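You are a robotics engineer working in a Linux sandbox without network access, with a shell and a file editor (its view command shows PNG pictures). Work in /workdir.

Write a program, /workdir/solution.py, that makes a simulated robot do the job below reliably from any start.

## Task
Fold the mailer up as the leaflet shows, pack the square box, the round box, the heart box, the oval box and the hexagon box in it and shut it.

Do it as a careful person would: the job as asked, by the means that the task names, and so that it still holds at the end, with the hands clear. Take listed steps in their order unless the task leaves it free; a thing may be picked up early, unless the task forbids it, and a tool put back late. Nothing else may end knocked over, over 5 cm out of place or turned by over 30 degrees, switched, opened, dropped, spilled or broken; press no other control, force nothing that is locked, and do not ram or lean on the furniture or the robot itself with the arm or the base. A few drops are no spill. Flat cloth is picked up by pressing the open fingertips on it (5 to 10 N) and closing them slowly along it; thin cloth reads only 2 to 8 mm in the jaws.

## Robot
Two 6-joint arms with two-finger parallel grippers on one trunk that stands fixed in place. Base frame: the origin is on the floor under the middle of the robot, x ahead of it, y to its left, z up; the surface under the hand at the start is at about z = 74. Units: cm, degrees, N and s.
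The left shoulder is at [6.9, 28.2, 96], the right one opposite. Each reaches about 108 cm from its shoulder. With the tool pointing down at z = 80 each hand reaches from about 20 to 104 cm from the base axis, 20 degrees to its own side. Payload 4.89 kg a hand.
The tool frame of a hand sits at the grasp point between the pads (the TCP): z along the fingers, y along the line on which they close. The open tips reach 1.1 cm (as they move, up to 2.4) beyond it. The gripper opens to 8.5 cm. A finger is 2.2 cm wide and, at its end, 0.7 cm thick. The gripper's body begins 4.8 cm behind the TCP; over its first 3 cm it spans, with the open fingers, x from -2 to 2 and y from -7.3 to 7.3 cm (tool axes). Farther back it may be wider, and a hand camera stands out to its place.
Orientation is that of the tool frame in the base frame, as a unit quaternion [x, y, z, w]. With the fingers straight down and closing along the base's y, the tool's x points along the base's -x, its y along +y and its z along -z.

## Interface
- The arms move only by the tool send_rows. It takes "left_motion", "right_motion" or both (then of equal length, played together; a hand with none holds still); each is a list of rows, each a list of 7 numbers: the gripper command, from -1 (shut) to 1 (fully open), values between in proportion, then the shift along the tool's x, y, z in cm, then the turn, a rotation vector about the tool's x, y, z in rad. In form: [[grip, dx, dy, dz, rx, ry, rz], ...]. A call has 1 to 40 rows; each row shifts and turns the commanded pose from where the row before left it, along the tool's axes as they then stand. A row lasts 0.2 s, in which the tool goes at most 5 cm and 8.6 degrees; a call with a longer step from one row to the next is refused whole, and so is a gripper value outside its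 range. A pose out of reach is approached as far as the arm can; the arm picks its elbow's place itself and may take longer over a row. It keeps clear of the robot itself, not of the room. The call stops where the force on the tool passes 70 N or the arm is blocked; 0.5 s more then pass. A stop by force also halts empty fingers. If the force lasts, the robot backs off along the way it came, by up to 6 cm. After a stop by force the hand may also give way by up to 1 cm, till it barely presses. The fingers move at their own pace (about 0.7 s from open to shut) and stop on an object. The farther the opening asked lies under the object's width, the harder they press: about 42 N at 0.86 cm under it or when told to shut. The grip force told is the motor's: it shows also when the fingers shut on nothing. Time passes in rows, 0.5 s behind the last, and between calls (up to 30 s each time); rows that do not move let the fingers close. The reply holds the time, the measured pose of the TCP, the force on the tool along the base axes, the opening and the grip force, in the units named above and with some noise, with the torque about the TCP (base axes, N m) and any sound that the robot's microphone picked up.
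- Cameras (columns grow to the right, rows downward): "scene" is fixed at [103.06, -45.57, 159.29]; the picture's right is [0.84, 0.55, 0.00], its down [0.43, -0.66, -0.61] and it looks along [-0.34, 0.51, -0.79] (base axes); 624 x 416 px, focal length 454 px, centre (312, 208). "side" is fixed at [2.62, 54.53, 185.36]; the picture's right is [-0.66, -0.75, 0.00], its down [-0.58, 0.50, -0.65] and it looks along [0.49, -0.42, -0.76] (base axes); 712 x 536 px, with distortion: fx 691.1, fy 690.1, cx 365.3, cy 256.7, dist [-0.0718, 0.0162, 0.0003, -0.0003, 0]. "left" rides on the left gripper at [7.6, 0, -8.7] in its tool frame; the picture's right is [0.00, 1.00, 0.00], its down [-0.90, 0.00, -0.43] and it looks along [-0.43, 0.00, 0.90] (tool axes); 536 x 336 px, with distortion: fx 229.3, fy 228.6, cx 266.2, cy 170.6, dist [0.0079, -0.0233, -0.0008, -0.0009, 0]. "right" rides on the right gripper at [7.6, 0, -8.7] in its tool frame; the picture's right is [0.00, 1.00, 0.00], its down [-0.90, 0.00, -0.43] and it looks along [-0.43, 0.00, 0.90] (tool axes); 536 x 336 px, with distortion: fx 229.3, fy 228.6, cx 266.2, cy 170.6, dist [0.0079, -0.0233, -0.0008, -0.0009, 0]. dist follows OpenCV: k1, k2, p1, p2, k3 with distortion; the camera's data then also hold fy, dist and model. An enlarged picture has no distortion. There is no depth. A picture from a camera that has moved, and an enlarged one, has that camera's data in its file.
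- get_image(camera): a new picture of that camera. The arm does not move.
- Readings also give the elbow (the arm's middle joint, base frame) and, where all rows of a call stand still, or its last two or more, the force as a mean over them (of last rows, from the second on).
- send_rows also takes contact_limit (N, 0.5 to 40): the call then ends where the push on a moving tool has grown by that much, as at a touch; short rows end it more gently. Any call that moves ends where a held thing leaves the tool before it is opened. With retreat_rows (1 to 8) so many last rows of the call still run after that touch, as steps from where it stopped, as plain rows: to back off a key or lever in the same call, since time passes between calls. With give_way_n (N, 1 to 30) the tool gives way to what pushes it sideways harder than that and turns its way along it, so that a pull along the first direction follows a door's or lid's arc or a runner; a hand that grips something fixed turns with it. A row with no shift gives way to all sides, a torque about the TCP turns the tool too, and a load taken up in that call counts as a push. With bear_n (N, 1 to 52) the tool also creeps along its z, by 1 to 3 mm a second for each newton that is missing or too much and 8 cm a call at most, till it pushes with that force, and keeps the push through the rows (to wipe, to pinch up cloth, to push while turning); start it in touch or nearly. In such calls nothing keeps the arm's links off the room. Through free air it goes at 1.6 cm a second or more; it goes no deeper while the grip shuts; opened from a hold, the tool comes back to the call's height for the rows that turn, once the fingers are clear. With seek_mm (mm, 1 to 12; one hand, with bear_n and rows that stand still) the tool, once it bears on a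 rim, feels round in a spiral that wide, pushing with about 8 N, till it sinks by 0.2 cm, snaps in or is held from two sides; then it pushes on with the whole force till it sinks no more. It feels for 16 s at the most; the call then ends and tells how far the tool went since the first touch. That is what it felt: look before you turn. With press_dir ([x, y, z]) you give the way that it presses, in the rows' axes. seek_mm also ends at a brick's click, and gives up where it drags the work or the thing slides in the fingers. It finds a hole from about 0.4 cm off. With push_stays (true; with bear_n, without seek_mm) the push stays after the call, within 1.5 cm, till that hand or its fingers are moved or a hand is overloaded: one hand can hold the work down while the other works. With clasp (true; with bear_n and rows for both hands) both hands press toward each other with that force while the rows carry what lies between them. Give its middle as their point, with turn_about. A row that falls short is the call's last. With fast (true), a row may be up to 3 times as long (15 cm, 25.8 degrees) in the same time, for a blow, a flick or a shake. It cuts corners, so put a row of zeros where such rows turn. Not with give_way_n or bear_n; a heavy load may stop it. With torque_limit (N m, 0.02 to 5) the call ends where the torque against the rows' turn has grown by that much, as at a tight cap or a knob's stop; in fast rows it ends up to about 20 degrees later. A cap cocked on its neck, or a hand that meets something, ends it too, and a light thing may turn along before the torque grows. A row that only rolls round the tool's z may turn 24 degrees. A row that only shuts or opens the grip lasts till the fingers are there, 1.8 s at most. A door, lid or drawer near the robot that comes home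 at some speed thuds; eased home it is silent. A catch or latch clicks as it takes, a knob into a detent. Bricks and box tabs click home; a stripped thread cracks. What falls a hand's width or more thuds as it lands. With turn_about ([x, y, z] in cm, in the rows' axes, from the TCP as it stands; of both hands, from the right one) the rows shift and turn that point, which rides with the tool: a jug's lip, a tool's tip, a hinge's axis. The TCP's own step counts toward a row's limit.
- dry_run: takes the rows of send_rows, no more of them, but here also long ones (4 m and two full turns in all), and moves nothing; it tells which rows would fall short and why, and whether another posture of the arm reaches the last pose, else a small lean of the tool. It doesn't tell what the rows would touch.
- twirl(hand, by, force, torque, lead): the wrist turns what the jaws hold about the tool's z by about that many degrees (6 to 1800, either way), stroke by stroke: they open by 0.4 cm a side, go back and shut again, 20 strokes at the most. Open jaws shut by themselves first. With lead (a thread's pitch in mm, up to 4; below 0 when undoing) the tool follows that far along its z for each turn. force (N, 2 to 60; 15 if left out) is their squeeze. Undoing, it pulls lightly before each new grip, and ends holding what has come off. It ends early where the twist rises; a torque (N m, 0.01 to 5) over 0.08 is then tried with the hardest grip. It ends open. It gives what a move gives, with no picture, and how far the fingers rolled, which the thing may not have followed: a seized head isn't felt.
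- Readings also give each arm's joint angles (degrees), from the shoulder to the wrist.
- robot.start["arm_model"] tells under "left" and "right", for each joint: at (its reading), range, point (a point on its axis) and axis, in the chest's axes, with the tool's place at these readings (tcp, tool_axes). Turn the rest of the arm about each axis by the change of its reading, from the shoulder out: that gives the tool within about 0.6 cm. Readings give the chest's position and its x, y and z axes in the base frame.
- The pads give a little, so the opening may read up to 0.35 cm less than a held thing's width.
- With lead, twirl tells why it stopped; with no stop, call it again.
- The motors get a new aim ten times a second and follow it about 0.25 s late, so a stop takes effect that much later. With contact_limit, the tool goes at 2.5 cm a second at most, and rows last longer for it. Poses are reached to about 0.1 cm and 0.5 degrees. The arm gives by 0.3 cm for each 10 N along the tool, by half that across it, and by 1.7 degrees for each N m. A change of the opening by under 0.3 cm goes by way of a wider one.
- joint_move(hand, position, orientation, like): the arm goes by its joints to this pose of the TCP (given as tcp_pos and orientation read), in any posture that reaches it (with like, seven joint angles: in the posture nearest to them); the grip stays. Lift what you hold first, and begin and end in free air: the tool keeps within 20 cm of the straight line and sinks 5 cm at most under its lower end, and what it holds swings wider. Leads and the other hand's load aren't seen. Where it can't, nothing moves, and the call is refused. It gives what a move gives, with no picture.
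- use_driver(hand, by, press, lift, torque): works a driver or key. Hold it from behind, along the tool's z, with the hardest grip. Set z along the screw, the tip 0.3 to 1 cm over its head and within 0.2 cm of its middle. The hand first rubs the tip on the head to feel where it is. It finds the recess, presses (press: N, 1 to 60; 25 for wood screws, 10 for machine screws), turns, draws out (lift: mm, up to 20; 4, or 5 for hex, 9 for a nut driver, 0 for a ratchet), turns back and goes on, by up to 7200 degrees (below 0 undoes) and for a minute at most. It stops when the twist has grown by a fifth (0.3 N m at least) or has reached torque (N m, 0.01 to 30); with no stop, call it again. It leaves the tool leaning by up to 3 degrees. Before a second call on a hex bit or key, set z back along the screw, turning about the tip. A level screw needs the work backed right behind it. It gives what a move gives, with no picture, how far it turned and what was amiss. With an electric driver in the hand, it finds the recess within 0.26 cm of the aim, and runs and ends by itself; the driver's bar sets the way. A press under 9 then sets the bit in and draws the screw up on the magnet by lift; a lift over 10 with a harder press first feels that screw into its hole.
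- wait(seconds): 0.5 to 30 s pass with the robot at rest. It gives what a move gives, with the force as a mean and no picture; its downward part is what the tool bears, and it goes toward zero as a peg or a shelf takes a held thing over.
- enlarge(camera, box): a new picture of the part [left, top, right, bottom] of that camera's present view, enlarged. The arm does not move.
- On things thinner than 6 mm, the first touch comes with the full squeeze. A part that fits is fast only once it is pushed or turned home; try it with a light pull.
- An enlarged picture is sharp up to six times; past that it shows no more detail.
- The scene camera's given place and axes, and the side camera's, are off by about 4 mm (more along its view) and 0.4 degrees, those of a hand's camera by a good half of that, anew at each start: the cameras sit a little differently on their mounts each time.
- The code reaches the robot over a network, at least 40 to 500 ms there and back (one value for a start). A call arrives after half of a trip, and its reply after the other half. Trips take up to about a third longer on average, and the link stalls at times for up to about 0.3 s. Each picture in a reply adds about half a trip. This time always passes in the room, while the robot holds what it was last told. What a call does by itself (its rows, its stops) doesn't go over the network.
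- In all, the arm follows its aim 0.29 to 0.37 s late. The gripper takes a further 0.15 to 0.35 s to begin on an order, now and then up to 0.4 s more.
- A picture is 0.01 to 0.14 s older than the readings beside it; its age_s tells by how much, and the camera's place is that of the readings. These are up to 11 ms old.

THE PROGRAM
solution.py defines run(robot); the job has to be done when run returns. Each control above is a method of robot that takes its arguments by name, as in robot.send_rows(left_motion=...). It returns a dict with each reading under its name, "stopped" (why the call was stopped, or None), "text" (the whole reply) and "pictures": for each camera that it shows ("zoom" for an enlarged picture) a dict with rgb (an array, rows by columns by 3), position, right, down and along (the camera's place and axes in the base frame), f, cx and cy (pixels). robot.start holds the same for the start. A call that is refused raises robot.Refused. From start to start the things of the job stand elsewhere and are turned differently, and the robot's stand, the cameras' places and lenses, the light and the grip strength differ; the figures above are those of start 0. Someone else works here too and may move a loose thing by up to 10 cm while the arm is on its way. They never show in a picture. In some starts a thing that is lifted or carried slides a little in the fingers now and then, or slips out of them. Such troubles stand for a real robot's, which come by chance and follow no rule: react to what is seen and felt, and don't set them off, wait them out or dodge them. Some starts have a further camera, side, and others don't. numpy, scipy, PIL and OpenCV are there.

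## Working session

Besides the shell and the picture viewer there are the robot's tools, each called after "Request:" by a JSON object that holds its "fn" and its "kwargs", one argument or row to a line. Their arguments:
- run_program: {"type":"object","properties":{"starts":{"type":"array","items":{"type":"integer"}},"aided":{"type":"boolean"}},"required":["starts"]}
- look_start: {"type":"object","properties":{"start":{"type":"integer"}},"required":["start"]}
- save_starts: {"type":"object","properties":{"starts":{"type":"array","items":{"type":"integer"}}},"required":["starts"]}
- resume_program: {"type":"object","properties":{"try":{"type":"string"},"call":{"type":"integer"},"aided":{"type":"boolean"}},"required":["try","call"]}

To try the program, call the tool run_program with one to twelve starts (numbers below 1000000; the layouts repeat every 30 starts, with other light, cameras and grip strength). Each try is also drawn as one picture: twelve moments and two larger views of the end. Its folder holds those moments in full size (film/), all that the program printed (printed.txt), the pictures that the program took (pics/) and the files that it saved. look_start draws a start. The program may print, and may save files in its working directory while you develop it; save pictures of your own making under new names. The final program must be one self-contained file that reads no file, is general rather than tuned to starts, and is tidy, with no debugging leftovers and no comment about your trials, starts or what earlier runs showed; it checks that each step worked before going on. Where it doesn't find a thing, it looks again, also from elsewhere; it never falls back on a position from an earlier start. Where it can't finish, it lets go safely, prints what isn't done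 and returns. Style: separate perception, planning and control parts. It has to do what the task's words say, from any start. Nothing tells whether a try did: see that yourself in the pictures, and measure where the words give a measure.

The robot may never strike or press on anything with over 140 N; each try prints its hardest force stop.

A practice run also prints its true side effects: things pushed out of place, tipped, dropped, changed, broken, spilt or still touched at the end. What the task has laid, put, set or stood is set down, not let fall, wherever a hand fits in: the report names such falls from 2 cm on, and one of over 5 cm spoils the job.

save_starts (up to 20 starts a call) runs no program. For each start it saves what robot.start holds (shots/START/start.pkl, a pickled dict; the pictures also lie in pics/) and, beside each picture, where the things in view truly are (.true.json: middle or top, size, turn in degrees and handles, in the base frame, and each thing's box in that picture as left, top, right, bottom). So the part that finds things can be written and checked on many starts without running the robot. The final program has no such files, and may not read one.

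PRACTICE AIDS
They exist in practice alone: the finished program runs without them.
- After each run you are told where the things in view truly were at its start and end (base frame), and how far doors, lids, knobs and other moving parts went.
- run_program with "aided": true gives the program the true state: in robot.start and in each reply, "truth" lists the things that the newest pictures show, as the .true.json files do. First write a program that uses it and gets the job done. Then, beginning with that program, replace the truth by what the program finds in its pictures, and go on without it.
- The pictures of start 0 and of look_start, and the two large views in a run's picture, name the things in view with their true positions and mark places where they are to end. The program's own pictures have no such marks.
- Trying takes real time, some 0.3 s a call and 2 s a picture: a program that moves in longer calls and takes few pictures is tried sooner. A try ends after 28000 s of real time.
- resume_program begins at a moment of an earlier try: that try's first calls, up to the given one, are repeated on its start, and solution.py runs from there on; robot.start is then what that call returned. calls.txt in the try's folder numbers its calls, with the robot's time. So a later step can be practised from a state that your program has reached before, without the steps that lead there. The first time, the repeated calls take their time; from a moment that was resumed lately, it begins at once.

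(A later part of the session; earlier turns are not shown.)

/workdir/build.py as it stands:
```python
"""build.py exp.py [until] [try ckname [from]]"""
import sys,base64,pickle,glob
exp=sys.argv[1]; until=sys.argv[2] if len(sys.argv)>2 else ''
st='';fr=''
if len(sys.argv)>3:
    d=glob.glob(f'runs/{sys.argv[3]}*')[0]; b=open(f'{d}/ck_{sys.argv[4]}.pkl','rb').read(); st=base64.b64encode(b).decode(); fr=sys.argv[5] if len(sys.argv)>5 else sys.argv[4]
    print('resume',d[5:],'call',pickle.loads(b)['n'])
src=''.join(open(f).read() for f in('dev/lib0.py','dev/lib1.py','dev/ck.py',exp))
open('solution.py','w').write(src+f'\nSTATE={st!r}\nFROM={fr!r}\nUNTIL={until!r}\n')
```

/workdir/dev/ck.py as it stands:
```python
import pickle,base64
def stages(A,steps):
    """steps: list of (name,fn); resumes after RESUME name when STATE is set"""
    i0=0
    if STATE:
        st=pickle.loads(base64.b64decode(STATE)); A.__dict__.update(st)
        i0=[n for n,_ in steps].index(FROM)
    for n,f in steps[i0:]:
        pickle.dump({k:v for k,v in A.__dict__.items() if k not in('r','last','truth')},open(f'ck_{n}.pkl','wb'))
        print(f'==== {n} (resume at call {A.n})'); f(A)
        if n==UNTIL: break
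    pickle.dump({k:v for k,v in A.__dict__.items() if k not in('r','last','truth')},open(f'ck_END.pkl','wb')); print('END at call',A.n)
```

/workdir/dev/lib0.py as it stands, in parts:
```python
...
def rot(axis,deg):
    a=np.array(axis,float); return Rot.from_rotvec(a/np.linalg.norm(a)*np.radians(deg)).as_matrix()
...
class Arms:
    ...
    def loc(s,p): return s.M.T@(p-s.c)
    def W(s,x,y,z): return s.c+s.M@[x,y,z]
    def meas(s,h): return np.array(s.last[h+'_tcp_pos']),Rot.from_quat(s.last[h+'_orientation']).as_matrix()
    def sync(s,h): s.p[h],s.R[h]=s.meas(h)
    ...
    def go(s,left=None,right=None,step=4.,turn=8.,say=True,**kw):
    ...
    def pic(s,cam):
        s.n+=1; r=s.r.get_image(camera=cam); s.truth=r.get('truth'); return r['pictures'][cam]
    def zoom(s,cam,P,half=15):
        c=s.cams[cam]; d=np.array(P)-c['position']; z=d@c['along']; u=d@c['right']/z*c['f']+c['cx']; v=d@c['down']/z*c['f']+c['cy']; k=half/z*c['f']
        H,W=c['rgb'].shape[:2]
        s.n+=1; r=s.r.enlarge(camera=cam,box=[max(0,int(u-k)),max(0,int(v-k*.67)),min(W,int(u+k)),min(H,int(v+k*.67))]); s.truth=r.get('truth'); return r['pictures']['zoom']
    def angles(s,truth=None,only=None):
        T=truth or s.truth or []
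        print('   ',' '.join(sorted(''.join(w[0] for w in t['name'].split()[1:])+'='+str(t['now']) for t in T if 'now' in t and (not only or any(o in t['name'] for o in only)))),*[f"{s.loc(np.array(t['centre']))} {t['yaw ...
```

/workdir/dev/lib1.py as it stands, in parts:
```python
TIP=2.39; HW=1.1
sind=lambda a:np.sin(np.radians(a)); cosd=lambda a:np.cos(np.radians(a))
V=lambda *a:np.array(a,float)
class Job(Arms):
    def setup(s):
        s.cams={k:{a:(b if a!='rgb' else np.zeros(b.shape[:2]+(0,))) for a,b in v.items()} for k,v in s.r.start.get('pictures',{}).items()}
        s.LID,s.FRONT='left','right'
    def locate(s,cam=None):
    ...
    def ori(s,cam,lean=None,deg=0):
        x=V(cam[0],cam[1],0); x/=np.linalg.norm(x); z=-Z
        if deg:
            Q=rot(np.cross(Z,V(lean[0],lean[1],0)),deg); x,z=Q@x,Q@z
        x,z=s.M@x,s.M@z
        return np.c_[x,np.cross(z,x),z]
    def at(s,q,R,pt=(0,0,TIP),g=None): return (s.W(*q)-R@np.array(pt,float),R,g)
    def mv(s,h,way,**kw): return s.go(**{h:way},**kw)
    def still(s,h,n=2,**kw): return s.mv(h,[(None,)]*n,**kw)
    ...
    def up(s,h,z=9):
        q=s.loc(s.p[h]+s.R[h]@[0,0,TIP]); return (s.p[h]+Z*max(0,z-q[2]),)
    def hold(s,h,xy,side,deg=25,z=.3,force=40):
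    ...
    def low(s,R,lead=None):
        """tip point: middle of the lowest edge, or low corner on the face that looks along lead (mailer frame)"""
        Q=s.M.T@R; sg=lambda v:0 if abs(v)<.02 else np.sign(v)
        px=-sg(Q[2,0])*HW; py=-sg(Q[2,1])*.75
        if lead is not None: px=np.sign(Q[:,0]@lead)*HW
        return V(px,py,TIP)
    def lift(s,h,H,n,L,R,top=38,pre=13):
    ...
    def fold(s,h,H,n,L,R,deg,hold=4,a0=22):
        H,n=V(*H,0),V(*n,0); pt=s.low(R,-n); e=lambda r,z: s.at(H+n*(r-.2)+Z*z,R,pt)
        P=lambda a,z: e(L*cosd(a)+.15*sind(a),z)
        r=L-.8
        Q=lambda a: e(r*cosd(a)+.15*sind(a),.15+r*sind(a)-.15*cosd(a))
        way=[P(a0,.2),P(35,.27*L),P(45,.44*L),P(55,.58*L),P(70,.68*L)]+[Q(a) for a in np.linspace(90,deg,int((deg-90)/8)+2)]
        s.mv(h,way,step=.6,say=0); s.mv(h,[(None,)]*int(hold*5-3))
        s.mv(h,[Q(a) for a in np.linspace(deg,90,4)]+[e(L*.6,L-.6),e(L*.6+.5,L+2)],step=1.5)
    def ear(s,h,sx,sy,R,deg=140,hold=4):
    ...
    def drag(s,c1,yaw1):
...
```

Request:
{"fn": "run_program", "kwargs": {
  "starts": [5],
  "aided": true
}}

```text
start 5: the program ran to its end; ended at 357 s after 224 calls; force stops 0; side effects: mailer is still touched; picture: runs/016_start5/film.png
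truly, at the start (base frame, cm): mailer middle [73.7, -2.5, 74.1], turned 0.0 degrees; square box middle [66.2, -36.5, 75.5], turned -59.0 degrees; mailer inside top [73.7, -2.3, 74.3], turned 0.0 degrees; round box middle [92.2, 17.1, 75.5], turned 73.0 degrees; heart box middle [89.2, -29.6, 75.3], turned 21.0 degrees; oval box middle [83.8, 35.6, 75.4], turned -90.0 degrees; hexagon box middle [74.8, -29.4, 75.5], turned 115.0 degrees; mailer left lid wing middle [63.5, 15.7, 74.1], turned to 0.0 degrees (shut 90.0, open 0.0); mailer lid flap middle [73.7, 23.7, 74.1], turned to 0.0 degrees (shut 90.0, open 0.0); mailer lid middle [73.7, 15.5, 74.1], turned to 0.0 degrees (shut 90.0, open 0.0); mailer left back ear middle [62.5, 6.7, 74.1], turned to 0.0 degrees (shut 90.0, open 0.0); mailer inner wall middle [73.7, -16.4, 74.1], turned to 0.0 degrees (shut 90.0, open 0.0); mailer wall top middle [73.7, -14.1, 74.1], turned to -0.0 degrees (shut 90.0, open 0.0); mailer back wall middle [73.7, 6.8, 74.1], turned to -0.0 degrees (shut 90.0, open 0.0); mailer front wall middle [73.7, -11.7, 74.1], turned to -0.0 degrees (shut 90.0, open 0.0); mailer left front ear middle [62.5, -11.8, 74.1], turned to -0.0 degrees (shut 90.0, open 0.0)
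truly, at the end (base frame, cm): mailer middle [74.0, -2.4, 74.1], turned -2.0 degrees; square box middle [66.2, -36.5, 75.5], turned -59.0 degrees; mailer inside top [74.0, -2.2, 74.3], turned -2.0 degrees; round box middle [92.2, 17.1, 75.5], turned 73.0 degrees; heart box middle [89.2, -29.6, 75.3], turned 21.0 degrees; oval box middle [83.8, 35.6, 75.4], turned -90.0 degrees; hexagon box middle [74.8, -29.4, 75.5], turned 115.0 degrees; mailer left side middle [62.8, -2.0, 74.2], turned to 0.6 degrees (shut 90.0, open 0.0); mailer back wall middle [74.4, 6.8, 74.2], turned to 0.6 degrees (shut 90.0, open 0.0); mailer left back ear middle [63.2, 7.1, 74.2], turned to 0.8 degrees (shut 90.0, open 0.0); mailer left front ear middle [62.5, -11.4, 74.2], turned to -0.0 degrees (shut 90.0, open 0.0); mailer lid middle [74.7, 15.5, 74.2], turned to -0.6 degrees (shut 90.0, open 0.0); mailer right back ear middle [85.5, 6.4, 74.2], turned to 0.4 degrees (shut 90.0, open 0.0); mailer right side middle [85.2, -2.8, 74.2], turned to 2.1 degrees (shut 90.0, open 0.0); mailer front wall middle [73.7, -11.6, 74.2], turned to 0.1 degrees (shut 90.0, open 0.0); mailer left lid wing middle [64.4, 16.1, 74.2], turned to -0.0 degrees (shut 90.0, open 0.0)
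truly, parts that move: mailer left lid wing turns from 90 (shut) to 0 (open) degrees: 0 at the start, 0 to 0 on the way, -0 at the end; mailer lid flap turns from 90 (shut) to 0 (open) degrees: 0 at the start, 0 to 0 on the way, 0 at the end; mailer lid turns from 90 (shut) to 0 (open) degrees: 0 at the start, -0.6 to 0 on the way, -0.6 at the end; mailer left back ear turns from 90 (shut) to 0 (open) degrees: 0 at the start, 0 to 0.8 on the way, 0.8 at the end; mailer inner wall turns from 90 (shut) to 0 (open) degrees: 0 at the start, 0 to 0 on the way, 0 at the end; mailer wall top turns from 90 (shut) to 0 (open) degrees: -0 at the start, -0 to -0 on the way, -0 at the end; mailer back wall turns from 90 (shut) to 0 (open) degrees: -0 at the start, -0 to 0.6 on the way, 0.6 at the end; mailer front wall turns from 90 (shut) to 0 (open) degrees: -0 at the start, -0 to 0.1 on the way, 0.1 at the end
8.4 Fz=-2.0 a=10.2] rest 0.6 [0.6  0.07] -6.0
side30 -1 18 -0.05 [r,z=[ 3.95 -0.04] Fn=18.6 Fz=4.2 a=0.1] [r,z=[3.91 0.11] Fn=13.7 Fz=-1.1 a=1.9] [r,z=[3.33 0.87] Fn=-0.2 Fz=-1.1 a=1.1] rest 1.1 [0.2  0.02] -5.0
side30 -1 12 -0.2 [r,z=[ 4.1  -0.17] Fn=12.0 Fz=4.1 a=1.0] [r,z=[4.08 0.  ] Fn=10.9 Fz=-0.6 a=3.2] [r,z=[4.01 0.53] Fn=10.5 Fz=-1.7 a=10.9] rest 0.4 [0. 0.] -5.0
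side30 -1 18 -0.2 [r,z=[ 4.07 -0.16] Fn=18.1 Fz=4.8 a=0.2] [r,z=[4.01 0.03] Fn=14.8 Fz=-0.4 a=2.9] [r,z=[3.9  0.49] Fn=14.7 Fz=-1.2 a=9.7] rest 0.3 [0.1  0.01] -5.0
side3 -1 12 -0.05 [r,z=[ 4.1  -0.01] Fn=12.5 Fz=4.1 a=0.1] [r,z=[4.11 0.15] Fn=12.6 Fz=0.2 a=2.6] [r,z=[4.01 0.77] Fn=9.3 Fz=-1.3 a=11.4] rest 0.3 [0. 0.] -5.0
side3 -1 18 -0.05 [r,z=[ 4.07 -0.04] Fn=16.9 Fz=4.1 a=0.1] [r,z=[4.03 0.15] Fn=14.1 Fz=-1.8 a=2.5] [r,z=[3.92 0.6 ] Fn=16.0 Fz=-0.5 a=8.6] rest 0.5 [0.09 0.11] -5.0
side3 -1 12 -0.2 [r,z=[ 4.11 -0.04] Fn=12.2 Fz=6.4 a=0.3] [r,z=[ 4.1  -0.02] Fn=11.8 Fz=1.3 a=0.4] [r,z=[4.05 0.54] Fn=11.5 Fz=-0.9 a=8.4] rest 0.6 [0. 0.] -4.0
side3 -1 18 -0.2 [r,z=[ 4.1  -0.02] Fn=17.4 Fz=8.1 a=0.4] [r,z=[4.09 0.05] Fn=12.9 Fz=-1.2 a=1.4] [r,z=[4.03 0.47] Fn=14.7 Fz=-1.2 a=7.5] rest 0.5 [0. 0.] -4.0
back20 -1 12 -0.05 [r,z=[ 3.8  -0.01] Fn=10.7 Fz=2.1 a=0.4] [r,z=[3.81 0.17] Fn=9.7 Fz=-1.1 a=3.3] [r,z=[3.7  0.73] Fn=8.9 Fz=-2.4 a=11.1] rest 0.4 [ 0.11 -0.09] -4.0
back20 -1 18 -0.05 [r,z=[ 3.79 -0.  ] Fn=17.6 Fz=3.7 a=0.3] [r,z=[3.78 0.13] Fn=15.8 Fz=-1.3 a=2.2] [r,z=[3.7  0.59] Fn=15.2 Fz=-0.6 a=8.8] rest 0.6 [-0.01  0.1 ] -4.0
back20 -1 12 -0.2 [r,z=[ 3.83 -0.03] Fn=12.4 Fz=6.8 a=0.5] [r,z=[3.85 0.1 ] Fn=6.2 Fz=-0.7 a=1.9] [r,z=[3.79 0.63] Fn=6.6 Fz=-2.6 a=9.6] rest 0.7 [0. 0.] -4.0
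back20 -1 18 -0.2 [r,z=[ 3.78 -0.03] Fn=18.6 Fz=9.2 a=0.5] [r,z=[ 3.76 -0.02] Fn=16.4 Fz=1.6 a=0.6] [r,z=[3.67 0.36] Fn=16.3 Fz=-0.7 a=6.0] rest 0.8 [0.1  0.01] -3.0
pad20 -1 12 -0.05 [r,z=[4.04 0.02] Fn=11.9 Fz=0.6 a=0.1] [r,z=[4.02 0.27] Fn=12.6 Fz=0.1 a=3.6] [r,z=[3.87 0.84] Fn=14.3 Fz=-1.0 a=11.7] rest 0.2 [0. 0.] -3.0
pad20 -1 18 -0.05 [r,z=[3.97 0.02] Fn=17.4 Fz=2.6 a=0.1] [r,z=[3.91 0.29] Fn=17.3 Fz=-0.5 a=3.9] [r,z=[3.82 0.69] Fn=16.0 Fz=1.2 a=9.6] rest 0.3 [0.1  0.01] -3.0
pad20 -1 12 -0.2 [r,z=[4.02 0.02] Fn=10.9 Fz=4.6 a=0.2] [r,z=[4.01 0.08] Fn=9.8 Fz=-0.6 a=1.1] [r,z=[3.94 0.59] Fn=12.3 Fz=-1.0 a=8.1] rest 0.7 [0. 0.] -3.0
pad20 -1 18 -0.2 [r,z=[4.01 0.03] Fn=19.4 Fz=5.9 a=0.4] [r,z=[3.95 0.05] Fn=17.9 Fz=0.1 a=0.8] [r,z=[3.81 0.53] Fn=18.2 Fz=-0.1 a=7.9] rest 0.6 [0.1  0.01] -2.0
END at call 224
```

```bash
cd /workdir; head -24 runs/016_start5/printed.txt
```

```text
==== test (resume at call 0)
located [73.7 -2.5 74. ] 0.0
hold 2 [-3.8 -0.5 38.9] [0.07 5.51 0.69]
side30 1 12 -0.05 [r,z=[4.06 0.12] Fn=11.4 Fz=-0.2 a=3.1] [r,z=[3.98 0.34] Fn=8.6 Fz=-0.7 a=6.5] [r,z=[3.87 0.83] Fn=9.5 Fz=-1.5 a=13.2] rest 0.3 [0. 0.] 0.0
side30 1 18 -0.05 [r,z=[3.89 0.15] Fn=16.2 Fz=1.6 a=3.9] [r,z=[3.8  0.42] Fn=15.6 Fz=-0.4 a=7.4] [r,z=[3.66 0.9 ] Fn=15.6 Fz=-0.3 a=14.1] rest 0.3 [-0.3  0. ] -1.0
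side30 1 12 -0.2 [r,z=[ 4.13 -0.09] Fn=12.2 Fz=0.3 a=1.2] [r,z=[4.05 0.26] Fn=12.6 Fz=-1.5 a=6.5] [r,z=[3.91 0.86] Fn=13.3 Fz=-1.5 a=14.7] rest 0.2 [ 0.  -0.1] -2.0
side30 1 18 -0.2 [r,z=[ 4.01 -0.01] Fn=16.9 Fz=0.3 a=2.5] [r,z=[3.93 0.28] Fn=13.5 Fz=-1.4 a=6.5] [r,z=[3.81 0.76] Fn=14.9 Fz=-1.6 a=13.6] rest 0.2 [-0.1 -0. ] -2.0
side3 1 12 -0.05 [r,z=[4.09 0.07] Fn=12.4 Fz=-0.2 a=1.5] [r,z=[4.05 0.33] Fn=15.6 Fz=0.7 a=5.1] [r,z=[3.95 0.86] Fn=13.7 Fz=-1.5 a=12.7] rest 0.4 [-0.1 -0. ] -2.0
side3 1 18 -0.05 [r,z=[4.14 0.07] Fn=16.5 Fz=0.0 a=1.7] [r,z=[4.07 0.42] Fn=15.3 Fz=-0.8 a=6.8] [r,z=[3.98 0.86] Fn=15.3 Fz=-0.6 a=13.2] rest 0.3 [0. 0.] -3.0
side3 1 12 -0.2 [r,z=[ 4.12 -0.02] Fn=12.0 Fz=2.2 a=0.2] [r,z=[4.1  0.16] Fn=12.3 Fz=-0.4 a=2.8] [r,z=[4.03 0.75] Fn=12.9 Fz=-2.0 a=11.3] rest 0.6 [0. 0.] -3.0
side3 1 18 -0.2 [r,z=[ 4.02 -0.01] Fn=19.2 Fz=0.3 a=0.6] [r,z=[4.02 0.21] Fn=17.3 Fz=-0.2 a=4.0] [r,z=[3.94 0.72] Fn=15.0 Fz=-2.3 a=10.9] rest 0.5 [-0.1  -0.01] -3.0
back20 1 12 -0.05 [r,z=[3.82 0.12] Fn=11.7 Fz=0.8 a=1.9] [r,z=[3.8  0.35] Fn=11.2 Fz=-0.4 a=5.0] [r,z=[3.69 0.89] Fn=11.1 Fz=-1.2 a=13.0] rest 0.3 [0. 0.] -4.0
back20 1 18 -0.05 [r,z=[3.7  0.22] Fn=15.9 Fz=0.2 a=3.5] [r,z=[3.65 0.46] Fn=16.3 Fz=0.3 a=7.1] [r,z=[3.54 0.89] Fn=15.8 Fz=-1.1 a=13.4] rest 0.4 [-0.1  -0.01] -4.0
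back20 1 12 -0.2 [r,z=[ 3.8 -0. ] Fn=11.2 Fz=0.9 a=0.5] [r,z=[3.81 0.16] Fn=9.9 Fz=-1.4 a=2.9] [r,z=[3.73 0.66] Fn=11.3 Fz=-1.1 a=10.1] rest 0.8 [0. 0.] -4.0
back20 1 18 -0.2 [r,z=[ 3.74 -0.02] Fn=16.3 Fz=0.8 a=0.8] [r,z=[3.66 0.24] Fn=15.9 Fz=0.2 a=4.5] [r,z=[3.61 0.71] Fn=15.3 Fz=-0.4 a=11.2] rest 0.7 [-0.1  -0.01] -5.0
pad20 1 12 -0.05 [r,z=[4.   0.18] Fn=11.5 Fz=-0.1 a=2.7] [r,z=[3.95 0.51] Fn=11.8 Fz=-0.5 a=7.6] [r,z=[3.85 0.95] Fn=11.2 Fz=-1.9 a=13.9] rest 0.2 [0. 0.] -5.0
pad20 1 18 -0.05 [r,z=[3.9  0.28] Fn=17.5 Fz=0.7 a=3.7] [r,z=[3.79 0.61] Fn=17.4 Fz=0.6 a=8.5] [r,z=[3.63 1.1 ] Fn=17.4 Fz=0.4 a=15.8] rest 1.5 [-0.2  -0.02] -6.0
pad20 1 12 -0.2 [r,z=[4.06 0.12] Fn=13.1 Fz=0.4 a=2.8] [r,z=[4.   0.35] Fn=11.4 Fz=-0.2 a=6.5] [r,z=[3.92 0.84] Fn=11.7 Fz=-1.4 a=13.1] rest 1.6 [0. 0.] -6.0
pad20 1 18 -0.2 [r,z=[4.03 0.12] Fn=16.7 Fz=1.7 a=3.1] [r,z=[3.92 0.39] Fn=18.8 Fz=0.4 a=7.1] [r,z=[3.78 0.98] Fn=16.1 Fz=0.1 a=15.5] rest 2.1 [-0.11  0.09] -7.0
side30 -1 12 -0.05 [r,z=[ 3.62 -0.07] Fn=11.2 Fz=0.6 a=0.2] [r,z=[3.56 0.21] Fn=9.7 Fz=-0.9 a=4.2] [r,z=[3.41 0.61] Fn=8.4 Fz=-2.0 a=10.2] rest 0.6 [0.6  0.07] -6.0
side30 -1 18 -0.05 [r,z=[ 3.95 -0.04] Fn=18.6 Fz=4.2 a=0.1] [r,z=[3.91 0.11] Fn=13.7 Fz=-1.1 a=1.9] [r,z=[3.33 0.87] Fn=-0.2 Fz=-1.1 a=1.1] rest 1.1 [0.2  0.02] -5.0
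side30 -1 12 -0.2 [r,z=[ 4.1  -0.17] Fn=12.0 Fz=4.1 a=1.0] [r,z=[4.08 0.  ] Fn=10.9 Fz=-0.6 a=3.2] [r,z=[4.01 0.53] Fn=10.5 Fz=-1.7 a=10.9] rest 0.4 [0. 0.] -5.0
side30 -1 18 -0.2 [r,z=[ 4.07 -0.16] Fn=18.1 Fz=4.8 a=0.2] [r,z=[4.01 0.03] Fn=14.8 Fz=-0.4 a=2.9] [r,z=[3.9  0.49] Fn=14.7 Fz=-1.2 a=9.7] rest 0.3 [0.1  0.01] -5.0
side3 -1 12 -0.05 [r,z=[ 4.1  -0.01] Fn=12.5 Fz=4.1 a=0.1] [r,z=[4.11 0.15] Fn=12.6 Fz=0.2 a=2.6] [r,z=[4.01 0.77] Fn=9.3 Fz=-1.3 a=11.4] rest 0.3 [0. 0.] -5.0
```

```bash
cd /workdir; grep -ho '"foot_top_z": \[[0-9.]*' shots/*/pics/000_scene.true.json | sort | uniq -c
cat > dev/e7.py <<'EOF'
def s_drag(A):
    A.locate(); L,F=A.LID,A.FRONT
    A.watch=['side','ear']
    A.drag(V(70,-8,74),0)
    A.go(**{F:[A.at((0,-12,20),A.ori((0,-1),(0,-1),20),g=1)]},say=0); A.locate(F)
def s_sides(A):
    L,F=A.LID,A.FRONT
    A.hold(L,(0,5.5),1,force=40)
    for sx in(-1,1):
        A.lift(F,(sx*9.15,2),(sx,0),4.1,A.ori((-1,0),(0,-1),8),pre=12,top=42)
        A.fold(F,(sx*9.15,0),(sx,0),4.1,A.ori((-1,0),(0,-1),30),134)
def s_ears(A):
    L,F=A.LID,A.FRONT
    for sx in(-1,1): A.ear(F,sx,-1,A.ori((0,-1),(0,-1),15))
    A.mv(L,[A.up(L),A.at((0,16,12),A.ori((0,1)))],say=0)
    A.hold(F,(0,-3),-1,force=20)
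    for sx in(-1,1): A.ear(L,sx,1,A.ori((0,1),(0,1),15))
    A.mv(F,[A.up(F),A.at((0,-14,16),A.ori((0,-1),(0,-1),20),g=1)],say=0); A.pic(F); A.angles()
def s_front(A):
    L,F=A.LID,A.FRONT
    A.locate(F); A.watch=['wall','front ear','side']
    A.hold(L,(0,3.5),1,force=30)
    h=F; pt=V(-HW,0,TIP); O=lambda d:A.ori((0,-1),(0,-1),d)
    H,n=V(0,-7.15,0),V(0,-1,0); Ln=8.75; e=lambda r,z,d=0: A.at(H+n*r+Z*z,O(d),pt)
    A.mv(h,[A.up(h),e(Ln+.7,9)[:2]+(-1,),e(Ln+.7,1)],say=0)
    A.mv(h,[e(Ln+.7,-.05),e(Ln+.2,-.05),e(Ln-.3,-.05),(None,),(None,)],step=.5)
    r=Ln-.3; pre=9
    for i in range(3):
        f=A.F(h)@A.M@n
        if abs(f-pre)<pre*.15: break
        r+=np.clip((f-pre)/25,-.4,.4); A.mv(h,[e(r,-.05),(None,),(None,)])
    P=lambda c,r,d:e(r*cosd(c),r*sind(c),d)
    A.mv(h,[P(0,r,0),P(10,r-.05,0),P(20,r-.15,10)]+[(None,)]*2,step=.5)
    A.mv(h,[P(28,r-.3,18),P(35,7.7,25)]+[(None,)]*2,step=.5)
    A.mv(h,[P(45,7.4,25),P(60,7.2,25)]+[(None,)]*2,step=.7)
    A.mv(h,[P(75,7.2,25),P(89,7.3,25)]+[(None,)]*2,step=.7)
    arc=lambda a,r=3.1:e(-r*sind(a)+.15*cosd(a),4.25+r*cosd(a)+.15*sind(a),25-a/6)
    A.mv(h,[arc(a) for a in(15,30,45)]+[(None,)]*2,step=.8)
    A.mv(h,[arc(a) for a in(60,75,90)]+[(None,)]*2,step=.8)
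    A.zoom('scene',A.W(0,-7,3),12)
def s_over(A):
    h=A.FRONT; R=A.ori((0,-1),(0,-1),0);pt=V(-HW,0,TIP)
    e=lambda y,z: A.at((0,y,z),R,pt)
    for y,z in((-2.4,4.4),(-2.4,3.4),(-2.7,2.6),(-3.1,2.0)):
        A.mv(h,[e(y,z)]+[(None,)]*3,step=.6)
    A.zoom('scene',A.W(0,-7,3),12)
    A.still(h,15)
    A.mv(h,[e(-2.4,4),e(-3,8),e(-6,12)],step=1.2)
    A.zoom('scene',A.W(0,-7,3),12); A.angles()
def run(robot):
    A=Job(robot); A.setup()
    stages(A,[('drag',s_drag),('sides',s_sides),('ears',s_ears),('front',s_front),('over',s_over)])
EOF
sed -i 's/-\.05)/-.1)/g' dev/lib1.py
python3 build.py dev/e7.py
```

```text
    120 "foot_top_z": [74.0
```

Request:
{"fn": "run_program", "kwargs": {
  "starts": [5],
  "aided": true
}}

```text
start 5: the program ran to its end; ended at 179 s after 70 calls; force stops 0; side effects: mailer is still touched; picture: runs/017_start5/film.png
truly, at the start (base frame, cm): mailer middle [73.7, -2.5, 74.1], turned 0.0 degrees; square box middle [66.2, -36.5, 75.5], turned -59.0 degrees; mailer inside top [73.7, -2.3, 74.3], turned 0.0 degrees; round box middle [92.2, 17.1, 75.5], turned 73.0 degrees; heart box middle [89.2, -29.6, 75.3], turned 21.0 degrees; oval box middle [83.8, 35.6, 75.4], turned -90.0 degrees; hexagon box middle [74.8, -29.4, 75.5], turned 115.0 degrees; mailer left lid wing middle [63.5, 15.7, 74.1], turned to 0.0 degrees (shut 90.0, open 0.0); mailer lid flap middle [73.7, 23.7, 74.1], turned to 0.0 degrees (shut 90.0, open 0.0); mailer lid middle [73.7, 15.5, 74.1], turned to 0.0 degrees (shut 90.0, open 0.0); mailer left back ear middle [62.5, 6.7, 74.1], turned to 0.0 degrees (shut 90.0, open 0.0); mailer inner wall middle [73.7, -16.4, 74.1], turned to 0.0 degrees (shut 90.0, open 0.0); mailer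 wall top middle [73.7, -14.1, 74.1], turned to -0.0 degrees (shut 90.0, open 0.0); mailer back wall middle [73.7, 6.8, 74.1], turned to -0.0 degrees (shut 90.0, open 0.0); mailer front wall middle [73.7, -11.7, 74.1], turned to -0.0 degrees (shut 90.0, open 0.0); mailer left front ear middle [62.5, -11.8, 74.1], turned to -0.0 degrees (shut 90.0, open 0.0)
truly, at the end (base frame, cm): mailer middle [71.1, -6.7, 74.1], turned 0.0 degrees; square box middle [66.2, -36.5, 75.5], turned -59.0 degrees; mailer inside top [71.1, -6.5, 74.3], turned 0.0 degrees; round box middle [92.2, 17.1, 75.5], turned 73.0 degrees; heart box middle [89.2, -29.6, 75.3], turned 21.0 degrees; oval box middle [83.8, 35.6, 75.4], turned -90.0 degrees; hexagon box middle [74.8, -29.4, 75.5], turned 115.0 degrees; mailer back wall middle [71.1, 2.5, 74.1], turned to 0.1 degrees (shut 90.0, open 0.0); mailer left back ear middle [63.5, 0.6, 76.8], turned to 78.8 degrees (shut 90.0, open 0.0); mailer left side middle [61.3, -6.7, 76.1], turned to 73.2 degrees (shut 90.0, open 0.0); mailer right side middle [82.3, -6.7, 74.2], turned to 0.3 degrees (shut 90.0, open 0.0); mailer right back ear middle [82.3, 2.5, 74.2], turned to 0.4 degrees (shut 90.0, open 0.0); mailer front wall middle [71.1, -15.9, 74.1], turned to -0.0 degrees (shut 90.0, open 0.0); mailer left front ear middle [63.8, -14.1, 76.8], turned to 78.3 degrees (shut 90.0, open 0.0); mailer lid middle [71.0, 11.2, 74.2], turned to -0.1 degrees (shut 90.0, open 0.0); mailer wall top middle [71.1, -18.3, 74.2], turned to 4.7 degrees (shut 90.0, open 0.0)
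truly, parts that move: mailer left lid wing turns from 90 (shut) to 0 (open) degrees: 0 at the start, 0 to 0.2 on the way, 0.2 at the end; mailer lid flap turns from 90 (shut) to 0 (open) degrees: 0 at the start, 0 to 0.2 on the way, 0.2 at the end; mailer lid turns from 90 (shut) to 0 (open) degrees: 0 at the start, -0.2 to 0 on the way, -0.1 at the end; mailer left back ear turns from 90 (shut) to 0 (open) degrees: 0 at the start, 0 to 137.3 on the way, 78.8 at the end; mailer inner wall turns from 90 (shut) to 0 (open) degrees: 0 at the start, -1.6 to 9.2 on the way, -1.5 at the end; mailer wall top turns from 90 (shut) to 0 (open) degrees: -0 at the start, -0 to 10.2 on the way, 4.7 at the end; mailer back wall turns from 90 (shut) to 0 (open) degrees: -0 at the start, -0 to 0.3 on the way, 0.1 at the end; mailer front wall turns from 90 (shut) to 0 (open) degrees: -0 at the start, -0 to 10.3 on the way, -0 at the end
2 -0.2   0.17] re=0.2 F=[ 0.5 -2.5  0. ] o=0.0 
    bw=0.1 fw=0.2 iw=-0.0 lfe=78.3 ls=73.2 rs=0.3 wt=-0.0 [0.  0.  0.1] 0.0 0
[55] t=150.4 r p=[  0.02 -16.85   2.48] err=[ 0.02 -0.41  0.14] re=0.4 F=[-1.  -9.1  1.8] o=0.0 
    bw=0.1 fw=-0.0 iw=-0.0 lfe=78.3 ls=73.2 rs=0.3 wt=-0.0 [0.1 0.  0.1] 0.0 0
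[56] t=153.0 r p=[  0.04 -16.57   5.17] err=[ 0.04 -0.37  0.26] re=0.5 F=[-0.6 -7.1  0.9] o=0.0 
    bw=0.1 fw=10.3 iw=9.2 lfe=78.3 ls=73.2 rs=0.3 wt=10.2 [0.1 0.1 0.1] 0.0 0
[57] t=155.1 r p=[ -0.03 -15.59   6.21] err=[-0.03 -0.13  0.09] re=0.3 F=[ 0.2  0.6 -0.4] o=0.0 
    bw=0.1 fw=-0.0 iw=-1.6 lfe=78.3 ls=73.2 rs=0.3 wt=4.7 [0.1 0.1 0.1] 0.0 0
[58] t=157.3 r p=[ -0.02 -12.84   8.03] err=[-0.02 -0.08  0.09] re=0.3 F=[-1.  -0.3  0.5] o=0.0 
    bw=0.1 fw=-0.0 iw=-1.6 lfe=78.3 ls=73.2 rs=0.3 wt=4.7 [0.1 0.1 0.1] 0.0 0
[59] t=159.7 r p=[ 0.01 -9.37  9.04] err=[ 0.01 -0.09  0.04] re=0.3 F=[-0.3  0.1 -0.2] o=0.0 
    bw=0.1 fw=-0.0 iw=-1.5 lfe=78.3 ls=73.2 rs=0.3 wt=4.7 [0.1 0.1 0.1] 0.0 0
[60] t=162.1 r p=[-0.06 -6.99  8.61] err=[-0.06 -0.16  0.11] re=0.2 F=[0.8 0.  0.2] o=0.0 
    bw=0.1 fw=-0.0 iw=-1.5 lfe=78.3 ls=73.2 rs=0.3 wt=4.7 [0.1 0.1 0.1] 0.0 0
[61] t=164.1 r p=[-0.03 -5.68  6.63] err=[-0.03 -0.13  0.07] re=0.2 F=[0.  0.1 0.5] o=0.0 
    bw=0.1 fw=-0.0 iw=-1.5 lfe=78.3 ls=73.2 rs=0.3 wt=4.7 [0.1 0.1 0.1] 0.0 0
==== over (resume at call 62)
[63] t=166.5 r p=[ 0.01 -3.61  6.87] err=[ 0.01 -0.11  0.08] re=0.3 F=[-0.4  0.5 -0.9] o=0.0 
    bw=0.1 fw=-0.0 iw=-1.5 lfe=78.3 ls=73.2 rs=0.3 wt=4.7 [0.1 0.1 0.1] 0.0 0
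[64] t=168.3 r p=[ 0.01 -3.67  5.86] err=[ 0.01 -0.17  0.07] re=0.3 F=[ 0.2  0.  -0.2] o=0.0 
    bw=0.1 fw=-0.0 iw=-1.5 lfe=78.3 ls=73.2 rs=0.3 wt=4.7 [0.1 0.1 0.1] 0.0 0
[65] t=170.2 r p=[ 0.01 -3.91  5.06] err=[ 0.01 -0.11  0.07] re=0.3 F=[ 0.  -0.9 -0.2] o=0.0 
    bw=0.1 fw=-0.0 iw=-1.5 lfe=78.3 ls=73.2 rs=0.3 wt=4.7 [0.1 0.1 0.1] 0.0 0
[66] t=172.0 r p=[-0.04 -4.3   4.45] err=[-0.04 -0.1   0.06] re=0.3 F=[-0.1  0.8  0.2] o=0.0 
    bw=0.1 fw=-0.0 iw=-1.5 lfe=78.3 ls=73.2 rs=0.3 wt=4.7 [0.1 0.1 0.1] 0.0 0
[68] t=176.0 r p=[-0.04 -4.3   4.45] err=[-0.04 -0.1   0.06] re=0.3 F=[-0.5 -0.4  0.4] o=0.0 
    bw=0.1 fw=-0.0 iw=-1.5 lfe=78.3 ls=73.2 rs=0.3 wt=4.7 [0.1 0.1 0.1] 0.0 0
[69] t=179.0 r p=[ 0.04 -7.17 14.47] err=[ 0.04 -0.07  0.08] re=0.3 F=[ 0.1 -0.1  1.2] o=0.0 
    bw=0.1 fw=-0.0 lfe=78.3 ls=73.2 rs=0.3 wt=4.7 [0.1 0.1 0.1] 0.0 0
    bw=0.1 fw=-0.0 l=-0.1 lbe=78.8 lfe=78.3 ls=73.2 rbe=0.4 rs=0.3 wt=4.7 [0.1 0.1 0.1] 0.0 0
END at call 70
```

```bash
cd /workdir; sed -n 9,50p runs/017_start5/printed.txt
```

```text
[4] t=10.5 l p=[ 0.09 18.8  10.63] err=[0.09 0.02 0.01] re=0.2 F=[ 0.7 -0.6  0.4] o=0.0 
[4] t=10.5 r p=[-0.09 -2.83 10.7 ] err=[-0.09 -0.05  0.08] re=0.3 F=[ 0.  -0.1 -0.8] o=0.0 
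    ls=0.1 [1.1 1.2 0.2] 0.0 0
located [71.1 -6.8 74. ] 0.0
==== sides (resume at call 6)
hold 3 [-2.8  0.6 37.9] [-0.03  4.62  0.67]
[13] t=27.5 r p=[-14.3    2.45   2.45] err=[-0.25  0.04  0.08] re=0.4 F=[-7.   0.5  0.4] o=0.01 
    lbe=0.2 lfe=0.0 ls=0.2 rbe=0.2 rs=0.2 [0.  0.  0.1] 0.0 0
[14] t=29.0 r p=[-14.25   2.43   2.46] err=[-0.4   0.02  0.09] re=0.8 F=[-12.7   1.3   1.4] o=0.01 
    lbe=0.2 lfe=0.0 ls=0.2 rbe=0.2 rs=0.2 [0.  0.  0.1] 0.0 0
[15] t=30.8 r p=[-14.2    2.43   2.78] err=[-0.37  0.02 -0.07] re=0.8 F=[-12.2  -1.7  -0.8] o=0.01 
    lbe=0.2 lfe=0.0 ls=4.9 rbe=0.2 rs=0.2 [0.1 0.  0.1] 0.0 0
[16] t=34.4 r p=[-13.3    2.39   4.99] err=[-0.37 -0.02  0.11] re=0.6 F=[-9.4  1.   1.5] o=0.01 
    lbe=0.2 lfe=0.0 ls=37.9 rbe=0.2 rs=0.2 [0.1 0.  0.1] 0.0 0
[17] t=36.0 r p=[-14.83   2.33   2.67] err=[ 0.02 -0.08  0.1 ] re=0.2 F=[-0.6  0.  -0.8] o=0.01 
    lbe=0.2 lfe=0.0 ls=15.2 rbe=0.2 rs=0.2 [0.1 0.  0.1] 0.0 0
[19] t=45.8 r p=[-7.86 -0.58  5.2 ] err=[ 0.01 -0.03  0.13] re=0.1 F=[-2.4 -1.1  0.6] o=0.01 
    lbe=0.1 lfe=0.0 ls=130.5 rbe=0.2 rs=0.2 [0.1 0.  0.1] 0.0 0
[20] t=48.2 r p=[-13.03  -0.56   8.57] err=[-0.02 -0.01  0.03] re=0.3 F=[ 0.4 -0.3  0. ] o=0.01 
    lbe=0.1 lfe=0.0 ls=74.5 rbe=0.2 rs=0.2 [0.1 0.  0.1] 0.0 0
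[22] t=53.4 r p=[14.4   2.26  2.69] err=[ 0.35 -0.15  0.32] re=0.9 F=[13.4  0.6  0.9] o=0.01 
    lbe=0.1 ls=74.5 rbe=0.2 rfe=0.0 rs=2.0 [0.1 0.  0.1] 0.0 0
[23] t=55.3 r p=[14.3   2.25  3.14] err=[ 0.27 -0.16  0.27] re=0.7 F=[11.8 -1.6 -0.9] o=0.01 
    lbe=0.1 ls=74.5 rbe=0.2 rfe=0.0 rs=8.2 [0.1 0.  0.1] 0.0 0
[24] t=58.9 r p=[13.07  2.39  5.22] err=[-0.   -0.02  0.21] re=0.0 F=[-0.3  0.1 -0.4] o=0.01 
    lbe=0.1 ls=74.5 rbe=0.3 rfe=0.0 rs=0.2 [0.1 0.  0.1] 0.0 0
[25] t=60.5 r p=[14.77  2.4   2.7 ] err=[-0.08 -0.01  0.13] re=0.1 F=[ 0.   0.6 -0.3] o=0.01 
    lbe=0.1 ls=74.5 rbe=0.3 rfe=0.0 rs=0.2 [0.1 0.  0.1] 0.0 0
[27] t=70.1 r p=[ 7.81 -0.56  5.21] err=[-0.06 -0.01  0.14] re=0.2 F=[ 0.2 -0.2  0. ] o=0.01 
    lbe=0.1 ls=74.5 rbe=0.3 rfe=0.0 rs=0.2 [0.1 0.  0.1] 0.0 0
[28] t=72.5 r p=[13.03 -0.61  8.74] err=[ 0.02 -0.06  0.2 ] re=0.2 F=[-0.4  0.5 -0.4] o=0.01 
    lbe=0.1 ls=74.5 rbe=0.3 rfe=0.0 rs=0.2 [0.1 0.  0.1] 0.0 0
==== ears (resume at call 28)
[30] t=84.4 r p=[-6.25 -5.81  4.03] err=[ 0.06 -0.02  0.11] re=0.2 F=[ 0.5 -0.5  0.4] o=0.01 
    lbe=0.1 lfe=136.7 ls=74.4 rbe=0.4 [0.1 0.  0.1] 0.0 0
[31] t=87.2 r p=[ -7.2  -10.31  11.05] err=[ 0.01 -0.08  0.13] re=0.2 F=[-0.1 -0.3 -0.1] o=0.01 
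    lbe=0.1 lfe=78.4 ls=73.5 rbe=0.4 rs=0.2 [0.1 0.  0.1] 0.0 0
[33] t=97.6 r p=[ 6.22 -5.97  4.06] err=[-0.09 -0.18  0.14] re=0.2 F=[-0.2 -0.8 -0.2] o=0.01 
    lbe=0.1 ls=73.5 rbe=0.4 rfe=0.0 rs=0.2 [0.1 0.  0.1] 0.0 0
[34] t=100.4 r p=[  7.13 -10.22  11.02] err=[-0.08  0.01  0.1 ] re=0.2 F=[-0.3  0.4  0.4] o=0.01 
    lbe=0.1 ls=73.5 rbe=0.4 rfe=0.0 rs=0.2 [0.1 0.  0.1] 0.0 0
hold 2 [-2.9 -1.1 18. ] [ 0.05 -2.18  0.71]
```

```bash
cd /workdir; cat > dev/e8.py <<'EOF'
def ang(A,name):
    T={t['name']:t for t in A.last.get('truth') or []}
    return T['mailer '+name]['now'] if 'mailer '+name in T else np.nan
def trial(A,h,sx,R,pt,g,pre,z0,label):
    H,n=V(sx*9.15,1,0),V(sx,0,0); L=4.1; e=lambda r,z,y=0: A.at(H+n*r+Z*z+Y*y,R,pt,g); nm='right side' if sx>0 else 'left side'
    def tip(): p,Q=A.meas(h); q=A.loc(p+Q@pt); return V((q-H)@n,q[1],q[2])
    def rep(): return f"\n      [r,y,z={tip()} F={A.F(h)@A.M} a={ang(A,nm)}]"
    A.mv(h,[e(L+.7,1.5),e(L+.7,.5)],say=0)
    A.mv(h,[e(L+.6,z0),e(L+.2,z0),e(L-.2,z0)]+[(None,)]*3,step=.5,say=0)
    r=L-.2
    for i in range(3):
        f=A.F(h)@A.M@n
        if abs(f-pre)<pre*.15: break
        r+=np.clip((f-pre)/25,-.4,.4); A.mv(h,[e(r,z0)]+[(None,)]*3,say=0)
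    o=[rep()]
    A.mv(h,[e(r,z0,-1.5)],step=.25,say=0); o.append(rep())
    A.still(h,4,say=0); o.append(rep())
    A.still(h,10,say=0); o.append(rep())
    A.mv(h,[e(L+.7,1.2)],say=0)
    T={t['name']:t for t in A.last['truth']}; m=T['mailer']
    print(label,sx,pre,z0,*o,'rest',ang(A,nm),A.loc(V(*m['centre']))[:2],m['yaw'])
    A.c=V(*m['centre'][:2],74); A.M=rot(Z,m['yaw'])
def s_test(A):
    A.locate(); L,F=A.LID,A.FRONT
    A.go(**{F:[A.at((0,-12,20),A.ori((0,-1),(0,-1),20),g=1)]},say=0); A.pic(F)
    A.hold(L,(0,6.5),1,force=50)
    R=A.ori((0,-1),(0,-1),20); pt=A.low(R); A.mv(F,[A.at((0,-4,2),R,pt,-1)],say=0)
    A.mv(F,[A.at((0,-4,-.1),R,pt,-1)]+[(None,)]*3,step=.5); A.mv(F,[A.at((2,-4,-.1),R,pt,-1)],step=.25); A.still(F,4); A.still(F,10)
    for sx in(1,):
        R=A.ori((0,-1)); A.mv(F,[A.up(F),A.at((sx*13,-2,9),R)],say=0); A.pic(F)
        var=[]
        R=A.ori((-1,0),(0,-1),3); var.append(('side3',R,A.low(R,V(-sx,0,0)),-1))
        R=A.ori((0,-1),(0,-1),3); Q=A.M.T@R; var.append(('back3',R,V(HW,-np.sign(Q[0,1])*sx*.75,TIP),-1))
        R=A.ori((0,-1),(0,-1),3); R=rot(A.M@Y,sx*6)@R; Q=A.M.T@R; var.append(('pad3',R,V(HW,np.sign(Q[0,1])*sx*4.25,1.1),1))
        for lab,R,pt,g in var:
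            A.mv(F,[A.up(F,4),A.at((sx*14,0,4),R,pt,g)],say=0)
            for pre,z0 in((6,0),(11,0)):
                try: trial(A,F,sx,R,pt,g,pre,z0,lab)
                except RuntimeError: A.sync(F); print(lab,'short'); break
def run(robot):
    A=Job(robot); A.setup()
    stages(A,[('test',s_test)])
EOF
python3 build.py dev/e8.py
```

```text
(no output)
```

Request:
{"fn": "run_program", "kwargs": {
  "starts": [5],
  "aided": true
}}

```text
start 5: the program ran to its end; ended at 125 s after 67 calls; force stops 0; side effects: mailer is still touched; picture: runs/018_start5/film.png
truly, at the start (base frame, cm): mailer middle [73.7, -2.5, 74.1], turned 0.0 degrees; square box middle [66.2, -36.5, 75.5], turned -59.0 degrees; mailer inside top [73.7, -2.3, 74.3], turned 0.0 degrees; round box middle [92.2, 17.1, 75.5], turned 73.0 degrees; heart box middle [89.2, -29.6, 75.3], turned 21.0 degrees; oval box middle [83.8, 35.6, 75.4], turned -90.0 degrees; hexagon box middle [74.8, -29.4, 75.5], turned 115.0 degrees; mailer left lid wing middle [63.5, 15.7, 74.1], turned to 0.0 degrees (shut 90.0, open 0.0); mailer lid flap middle [73.7, 23.7, 74.1], turned to 0.0 degrees (shut 90.0, open 0.0); mailer lid middle [73.7, 15.5, 74.1], turned to 0.0 degrees (shut 90.0, open 0.0); mailer left back ear middle [62.5, 6.7, 74.1], turned to 0.0 degrees (shut 90.0, open 0.0); mailer inner wall middle [73.7, -16.4, 74.1], turned to 0.0 degrees (shut 90.0, open 0.0); mailer wall top middle [73.7, -14.1, 74.1], turned to -0.0 degrees (shut 90.0, open 0.0); mailer back wall middle [73.7, 6.8, 74.1], turned to -0.0 degrees (shut 90.0, open 0.0); mailer front wall middle [73.7, -11.7, 74.1], turned to -0.0 degrees (shut 90.0, open 0.0); mailer left front ear middle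 [62.5, -11.8, 74.1], turned to -0.0 degrees (shut 90.0, open 0.0)
truly, at the end (base frame, cm): mailer middle [73.5, -2.6, 74.1], turned -2.0 degrees; square box middle [66.2, -36.5, 75.5], turned -59.0 degrees; mailer inside top [73.6, -2.4, 74.3], turned -2.0 degrees; round box middle [92.2, 17.1, 75.5], turned 73.0 degrees; heart box middle [89.2, -29.6, 75.3], turned 21.0 degrees; oval box middle [83.8, 35.6, 75.4], turned -90.0 degrees; hexagon box middle [74.8, -29.4, 75.5], turned 115.0 degrees; mailer right side middle [84.8, -2.9, 74.1], turned to 0.2 degrees (shut 90.0, open 0.0); mailer back wall middle [73.8, 6.7, 74.1], turned to 0.5 degrees (shut 90.0, open 0.0); mailer right back ear middle [85.0, 6.3, 74.2], turned to 1.3 degrees (shut 90.0, open 0.0); mailer lid middle [74.0, 15.4, 74.2], turned to -0.5 degrees (shut 90.0, open 0.0); mailer left back ear middle [62.6, 6.9, 74.2], turned to 0.7 degrees (shut 90.0, open 0.0); mailer right front ear middle [84.5, -12.2, 74.2], turned to -0.0 degrees (shut 90.0, open 0.0); mailer left side middle [62.3, -2.3, 74.2], turned to 0.3 degrees (shut 90.0, open 0.0); mailer front wall middle [73.3, -11.8, 74.2], turned to -0.1 degrees (shut 90.0, open 0.0); mailer left lid wing middle [63.8, 15.9, 74.2], turned to -0.0 degrees (shut 90.0, open 0.0)
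truly, parts that move: mailer left lid wing turns from 90 (shut) to 0 (open) degrees: 0 at the start, 0 to 0 on the way, -0 at the end; mailer lid flap turns from 90 (shut) to 0 (open) degrees: 0 at the start, 0 to 0 on the way, 0 at the end; mailer lid turns from 90 (shut) to 0 (open) degrees: 0 at the start, -0.5 to 0 on the way, -0.5 at the end; mailer left back ear turns from 90 (shut) to 0 (open) degrees: 0 at the start, 0 to 0.7 on the way, 0.7 at the end; mailer inner wall turns from 90 (shut) to 0 (open) degrees: 0 at the start, 0 to 0 on the way, -0 at the end; mailer wall top turns from 90 (shut) to 0 (open) degrees: -0 at the start, -0 to -0 on the way, -0 at the end; mailer back wall turns from 90 (shut) to 0 (open) degrees: -0 at the start, -0 to 0.5 on the way, 0.5 at the end; mailer front wall turns from 90 (shut) to 0 (open) degrees: -0 at the start, -0.1 to -0 on the way, -0.1 at the end
==== test (resume at call 0)
located [73.7 -2.5 74. ] 0.0
hold 3 [-3.4 -1.4 48.3] [0.05 5.53 0.67]
[10] t=19.9 r p=[-0.02 -3.85  2.9 ] err=[-0.02 -0.07  0.38] re=0.3 F=[-1.  -1.2  6.9] o=0.0 
[11] t=22.3 r p=[ 1.85 -3.75  2.9 ] err=[-0.15  0.03  0.38] re=0.4 F=[-3.7  0.4  6.6] o=0.0 
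[12] t=23.9 r p=[ 1.86 -3.74  2.88] err=[-0.14  0.04  0.36] re=0.4 F=[-3.7 -0.9  7.7] o=0.0 
[13] t=26.7 r p=[ 1.87 -3.74  2.88] err=[-0.13  0.04  0.36] re=0.4 F=[-2.9 -0.3  7.8] o=0.0 
side3 1 6 0 
      [r,y,z=[4.12 0.92 0.19] F=[ 6.6 -1.  -1. ] a=1.0] 
      [r,y,z=[ 4.07 -0.24  0.29] F=[11.   7.   0.9] a=2.1] 
      [r,y,z=[ 4.03 -0.33  0.29] F=[10.5  4.9  0.2] a=2.0] 
      [r,y,z=[ 4.01 -0.37  0.28] F=[9.6 3.2 0.6] a=1.9] rest 2.0 [-0.1 -0.1] -1.0
side3 1 11 0 
      [r,y,z=[4.07 0.97 0.16] F=[10.78  0.99 -0.6 ] a=4.2] 
      [r,y,z=[ 4.06 -0.21  0.12] F=[ 9.51  5.47 -0.4 ] a=1.9] 
      [r,y,z=[ 4.03 -0.24  0.12] F=[ 8.41  5.45 -0.1 ] a=1.9] 
      [r,y,z=[ 4.02 -0.26  0.11] F=[8.63 4.25 1.1 ] a=1.9] rest 2.0 [-0.1 -0. ] -1.0
back3 1 6 0 
      [r,y,z=[3.93 1.09 0.05] F=[ 5.69  0.9  -0.3 ] a=2.3] 
      [r,y,z=[ 3.83 -0.26  0.2 ] F=[0.07 1.5  2.8 ] a=0.1] 
      [r,y,z=[ 3.84 -0.3   0.17] F=[0.49 0.41 2.8 ] a=0.1] 
      [r,y,z=[ 3.84 -0.3   0.17] F=[-0.22  1.    2.8 ] a=0.1] rest 0.2 [0. 0.] -1.0
back3 1 11 0 
      [r,y,z=[2.91 1.06 0.27] F=[ 3.   -0.05  4.9 ] a=0.1] 
      [r,y,z=[ 2.85 -0.26  0.28] F=[0.74 3.41 4.8 ] a=0.1] 
      [r,y,z=[ 2.85 -0.27  0.27] F=[-0.24  2.2   5.  ] a=0.1] 
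      [r,y,z=[ 2.85 -0.27  0.27] F=[0.25 2.8  4.9 ] a=0.1] rest 0.2 [0. 0.] -1.0
pad3 1 6 0 
      [r,y,z=[3.7  1.   0.29] F=[3.1  0.15 3.8 ] a=0.1] 
      [r,y,z=[ 3.72 -0.37  0.19] F=[0.35 3.11 4.  ] a=0.1] 
      [r,y,z=[ 3.72 -0.38  0.18] F=[0.16 2.3  3.8 ] a=0.1] 
      [r,y,z=[ 3.72 -0.38  0.18] F=[0.06 2.2  4.  ] a=0.1] rest 0.2 [0. 0.] -1.0
pad3 1 11 0 
      [r,y,z=[3.14 1.04 0.25] F=[ 1.21 -0.68  3.9 ] a=0.1] 
      [r,y,z=[ 3.   -0.27  0.23] F=[0.44 3.31 4.  ] a=0.1] 
      [r,y,z=[ 2.96 -0.36  0.22] F=[0.76 2.01 4.2 ] a=0.1] 
      [r,y,z=[ 2.96 -0.36  0.22] F=[0.27 2.   4.1 ] a=0.1] rest 0.2 [0. 0.] -2.0
END at call 67
```

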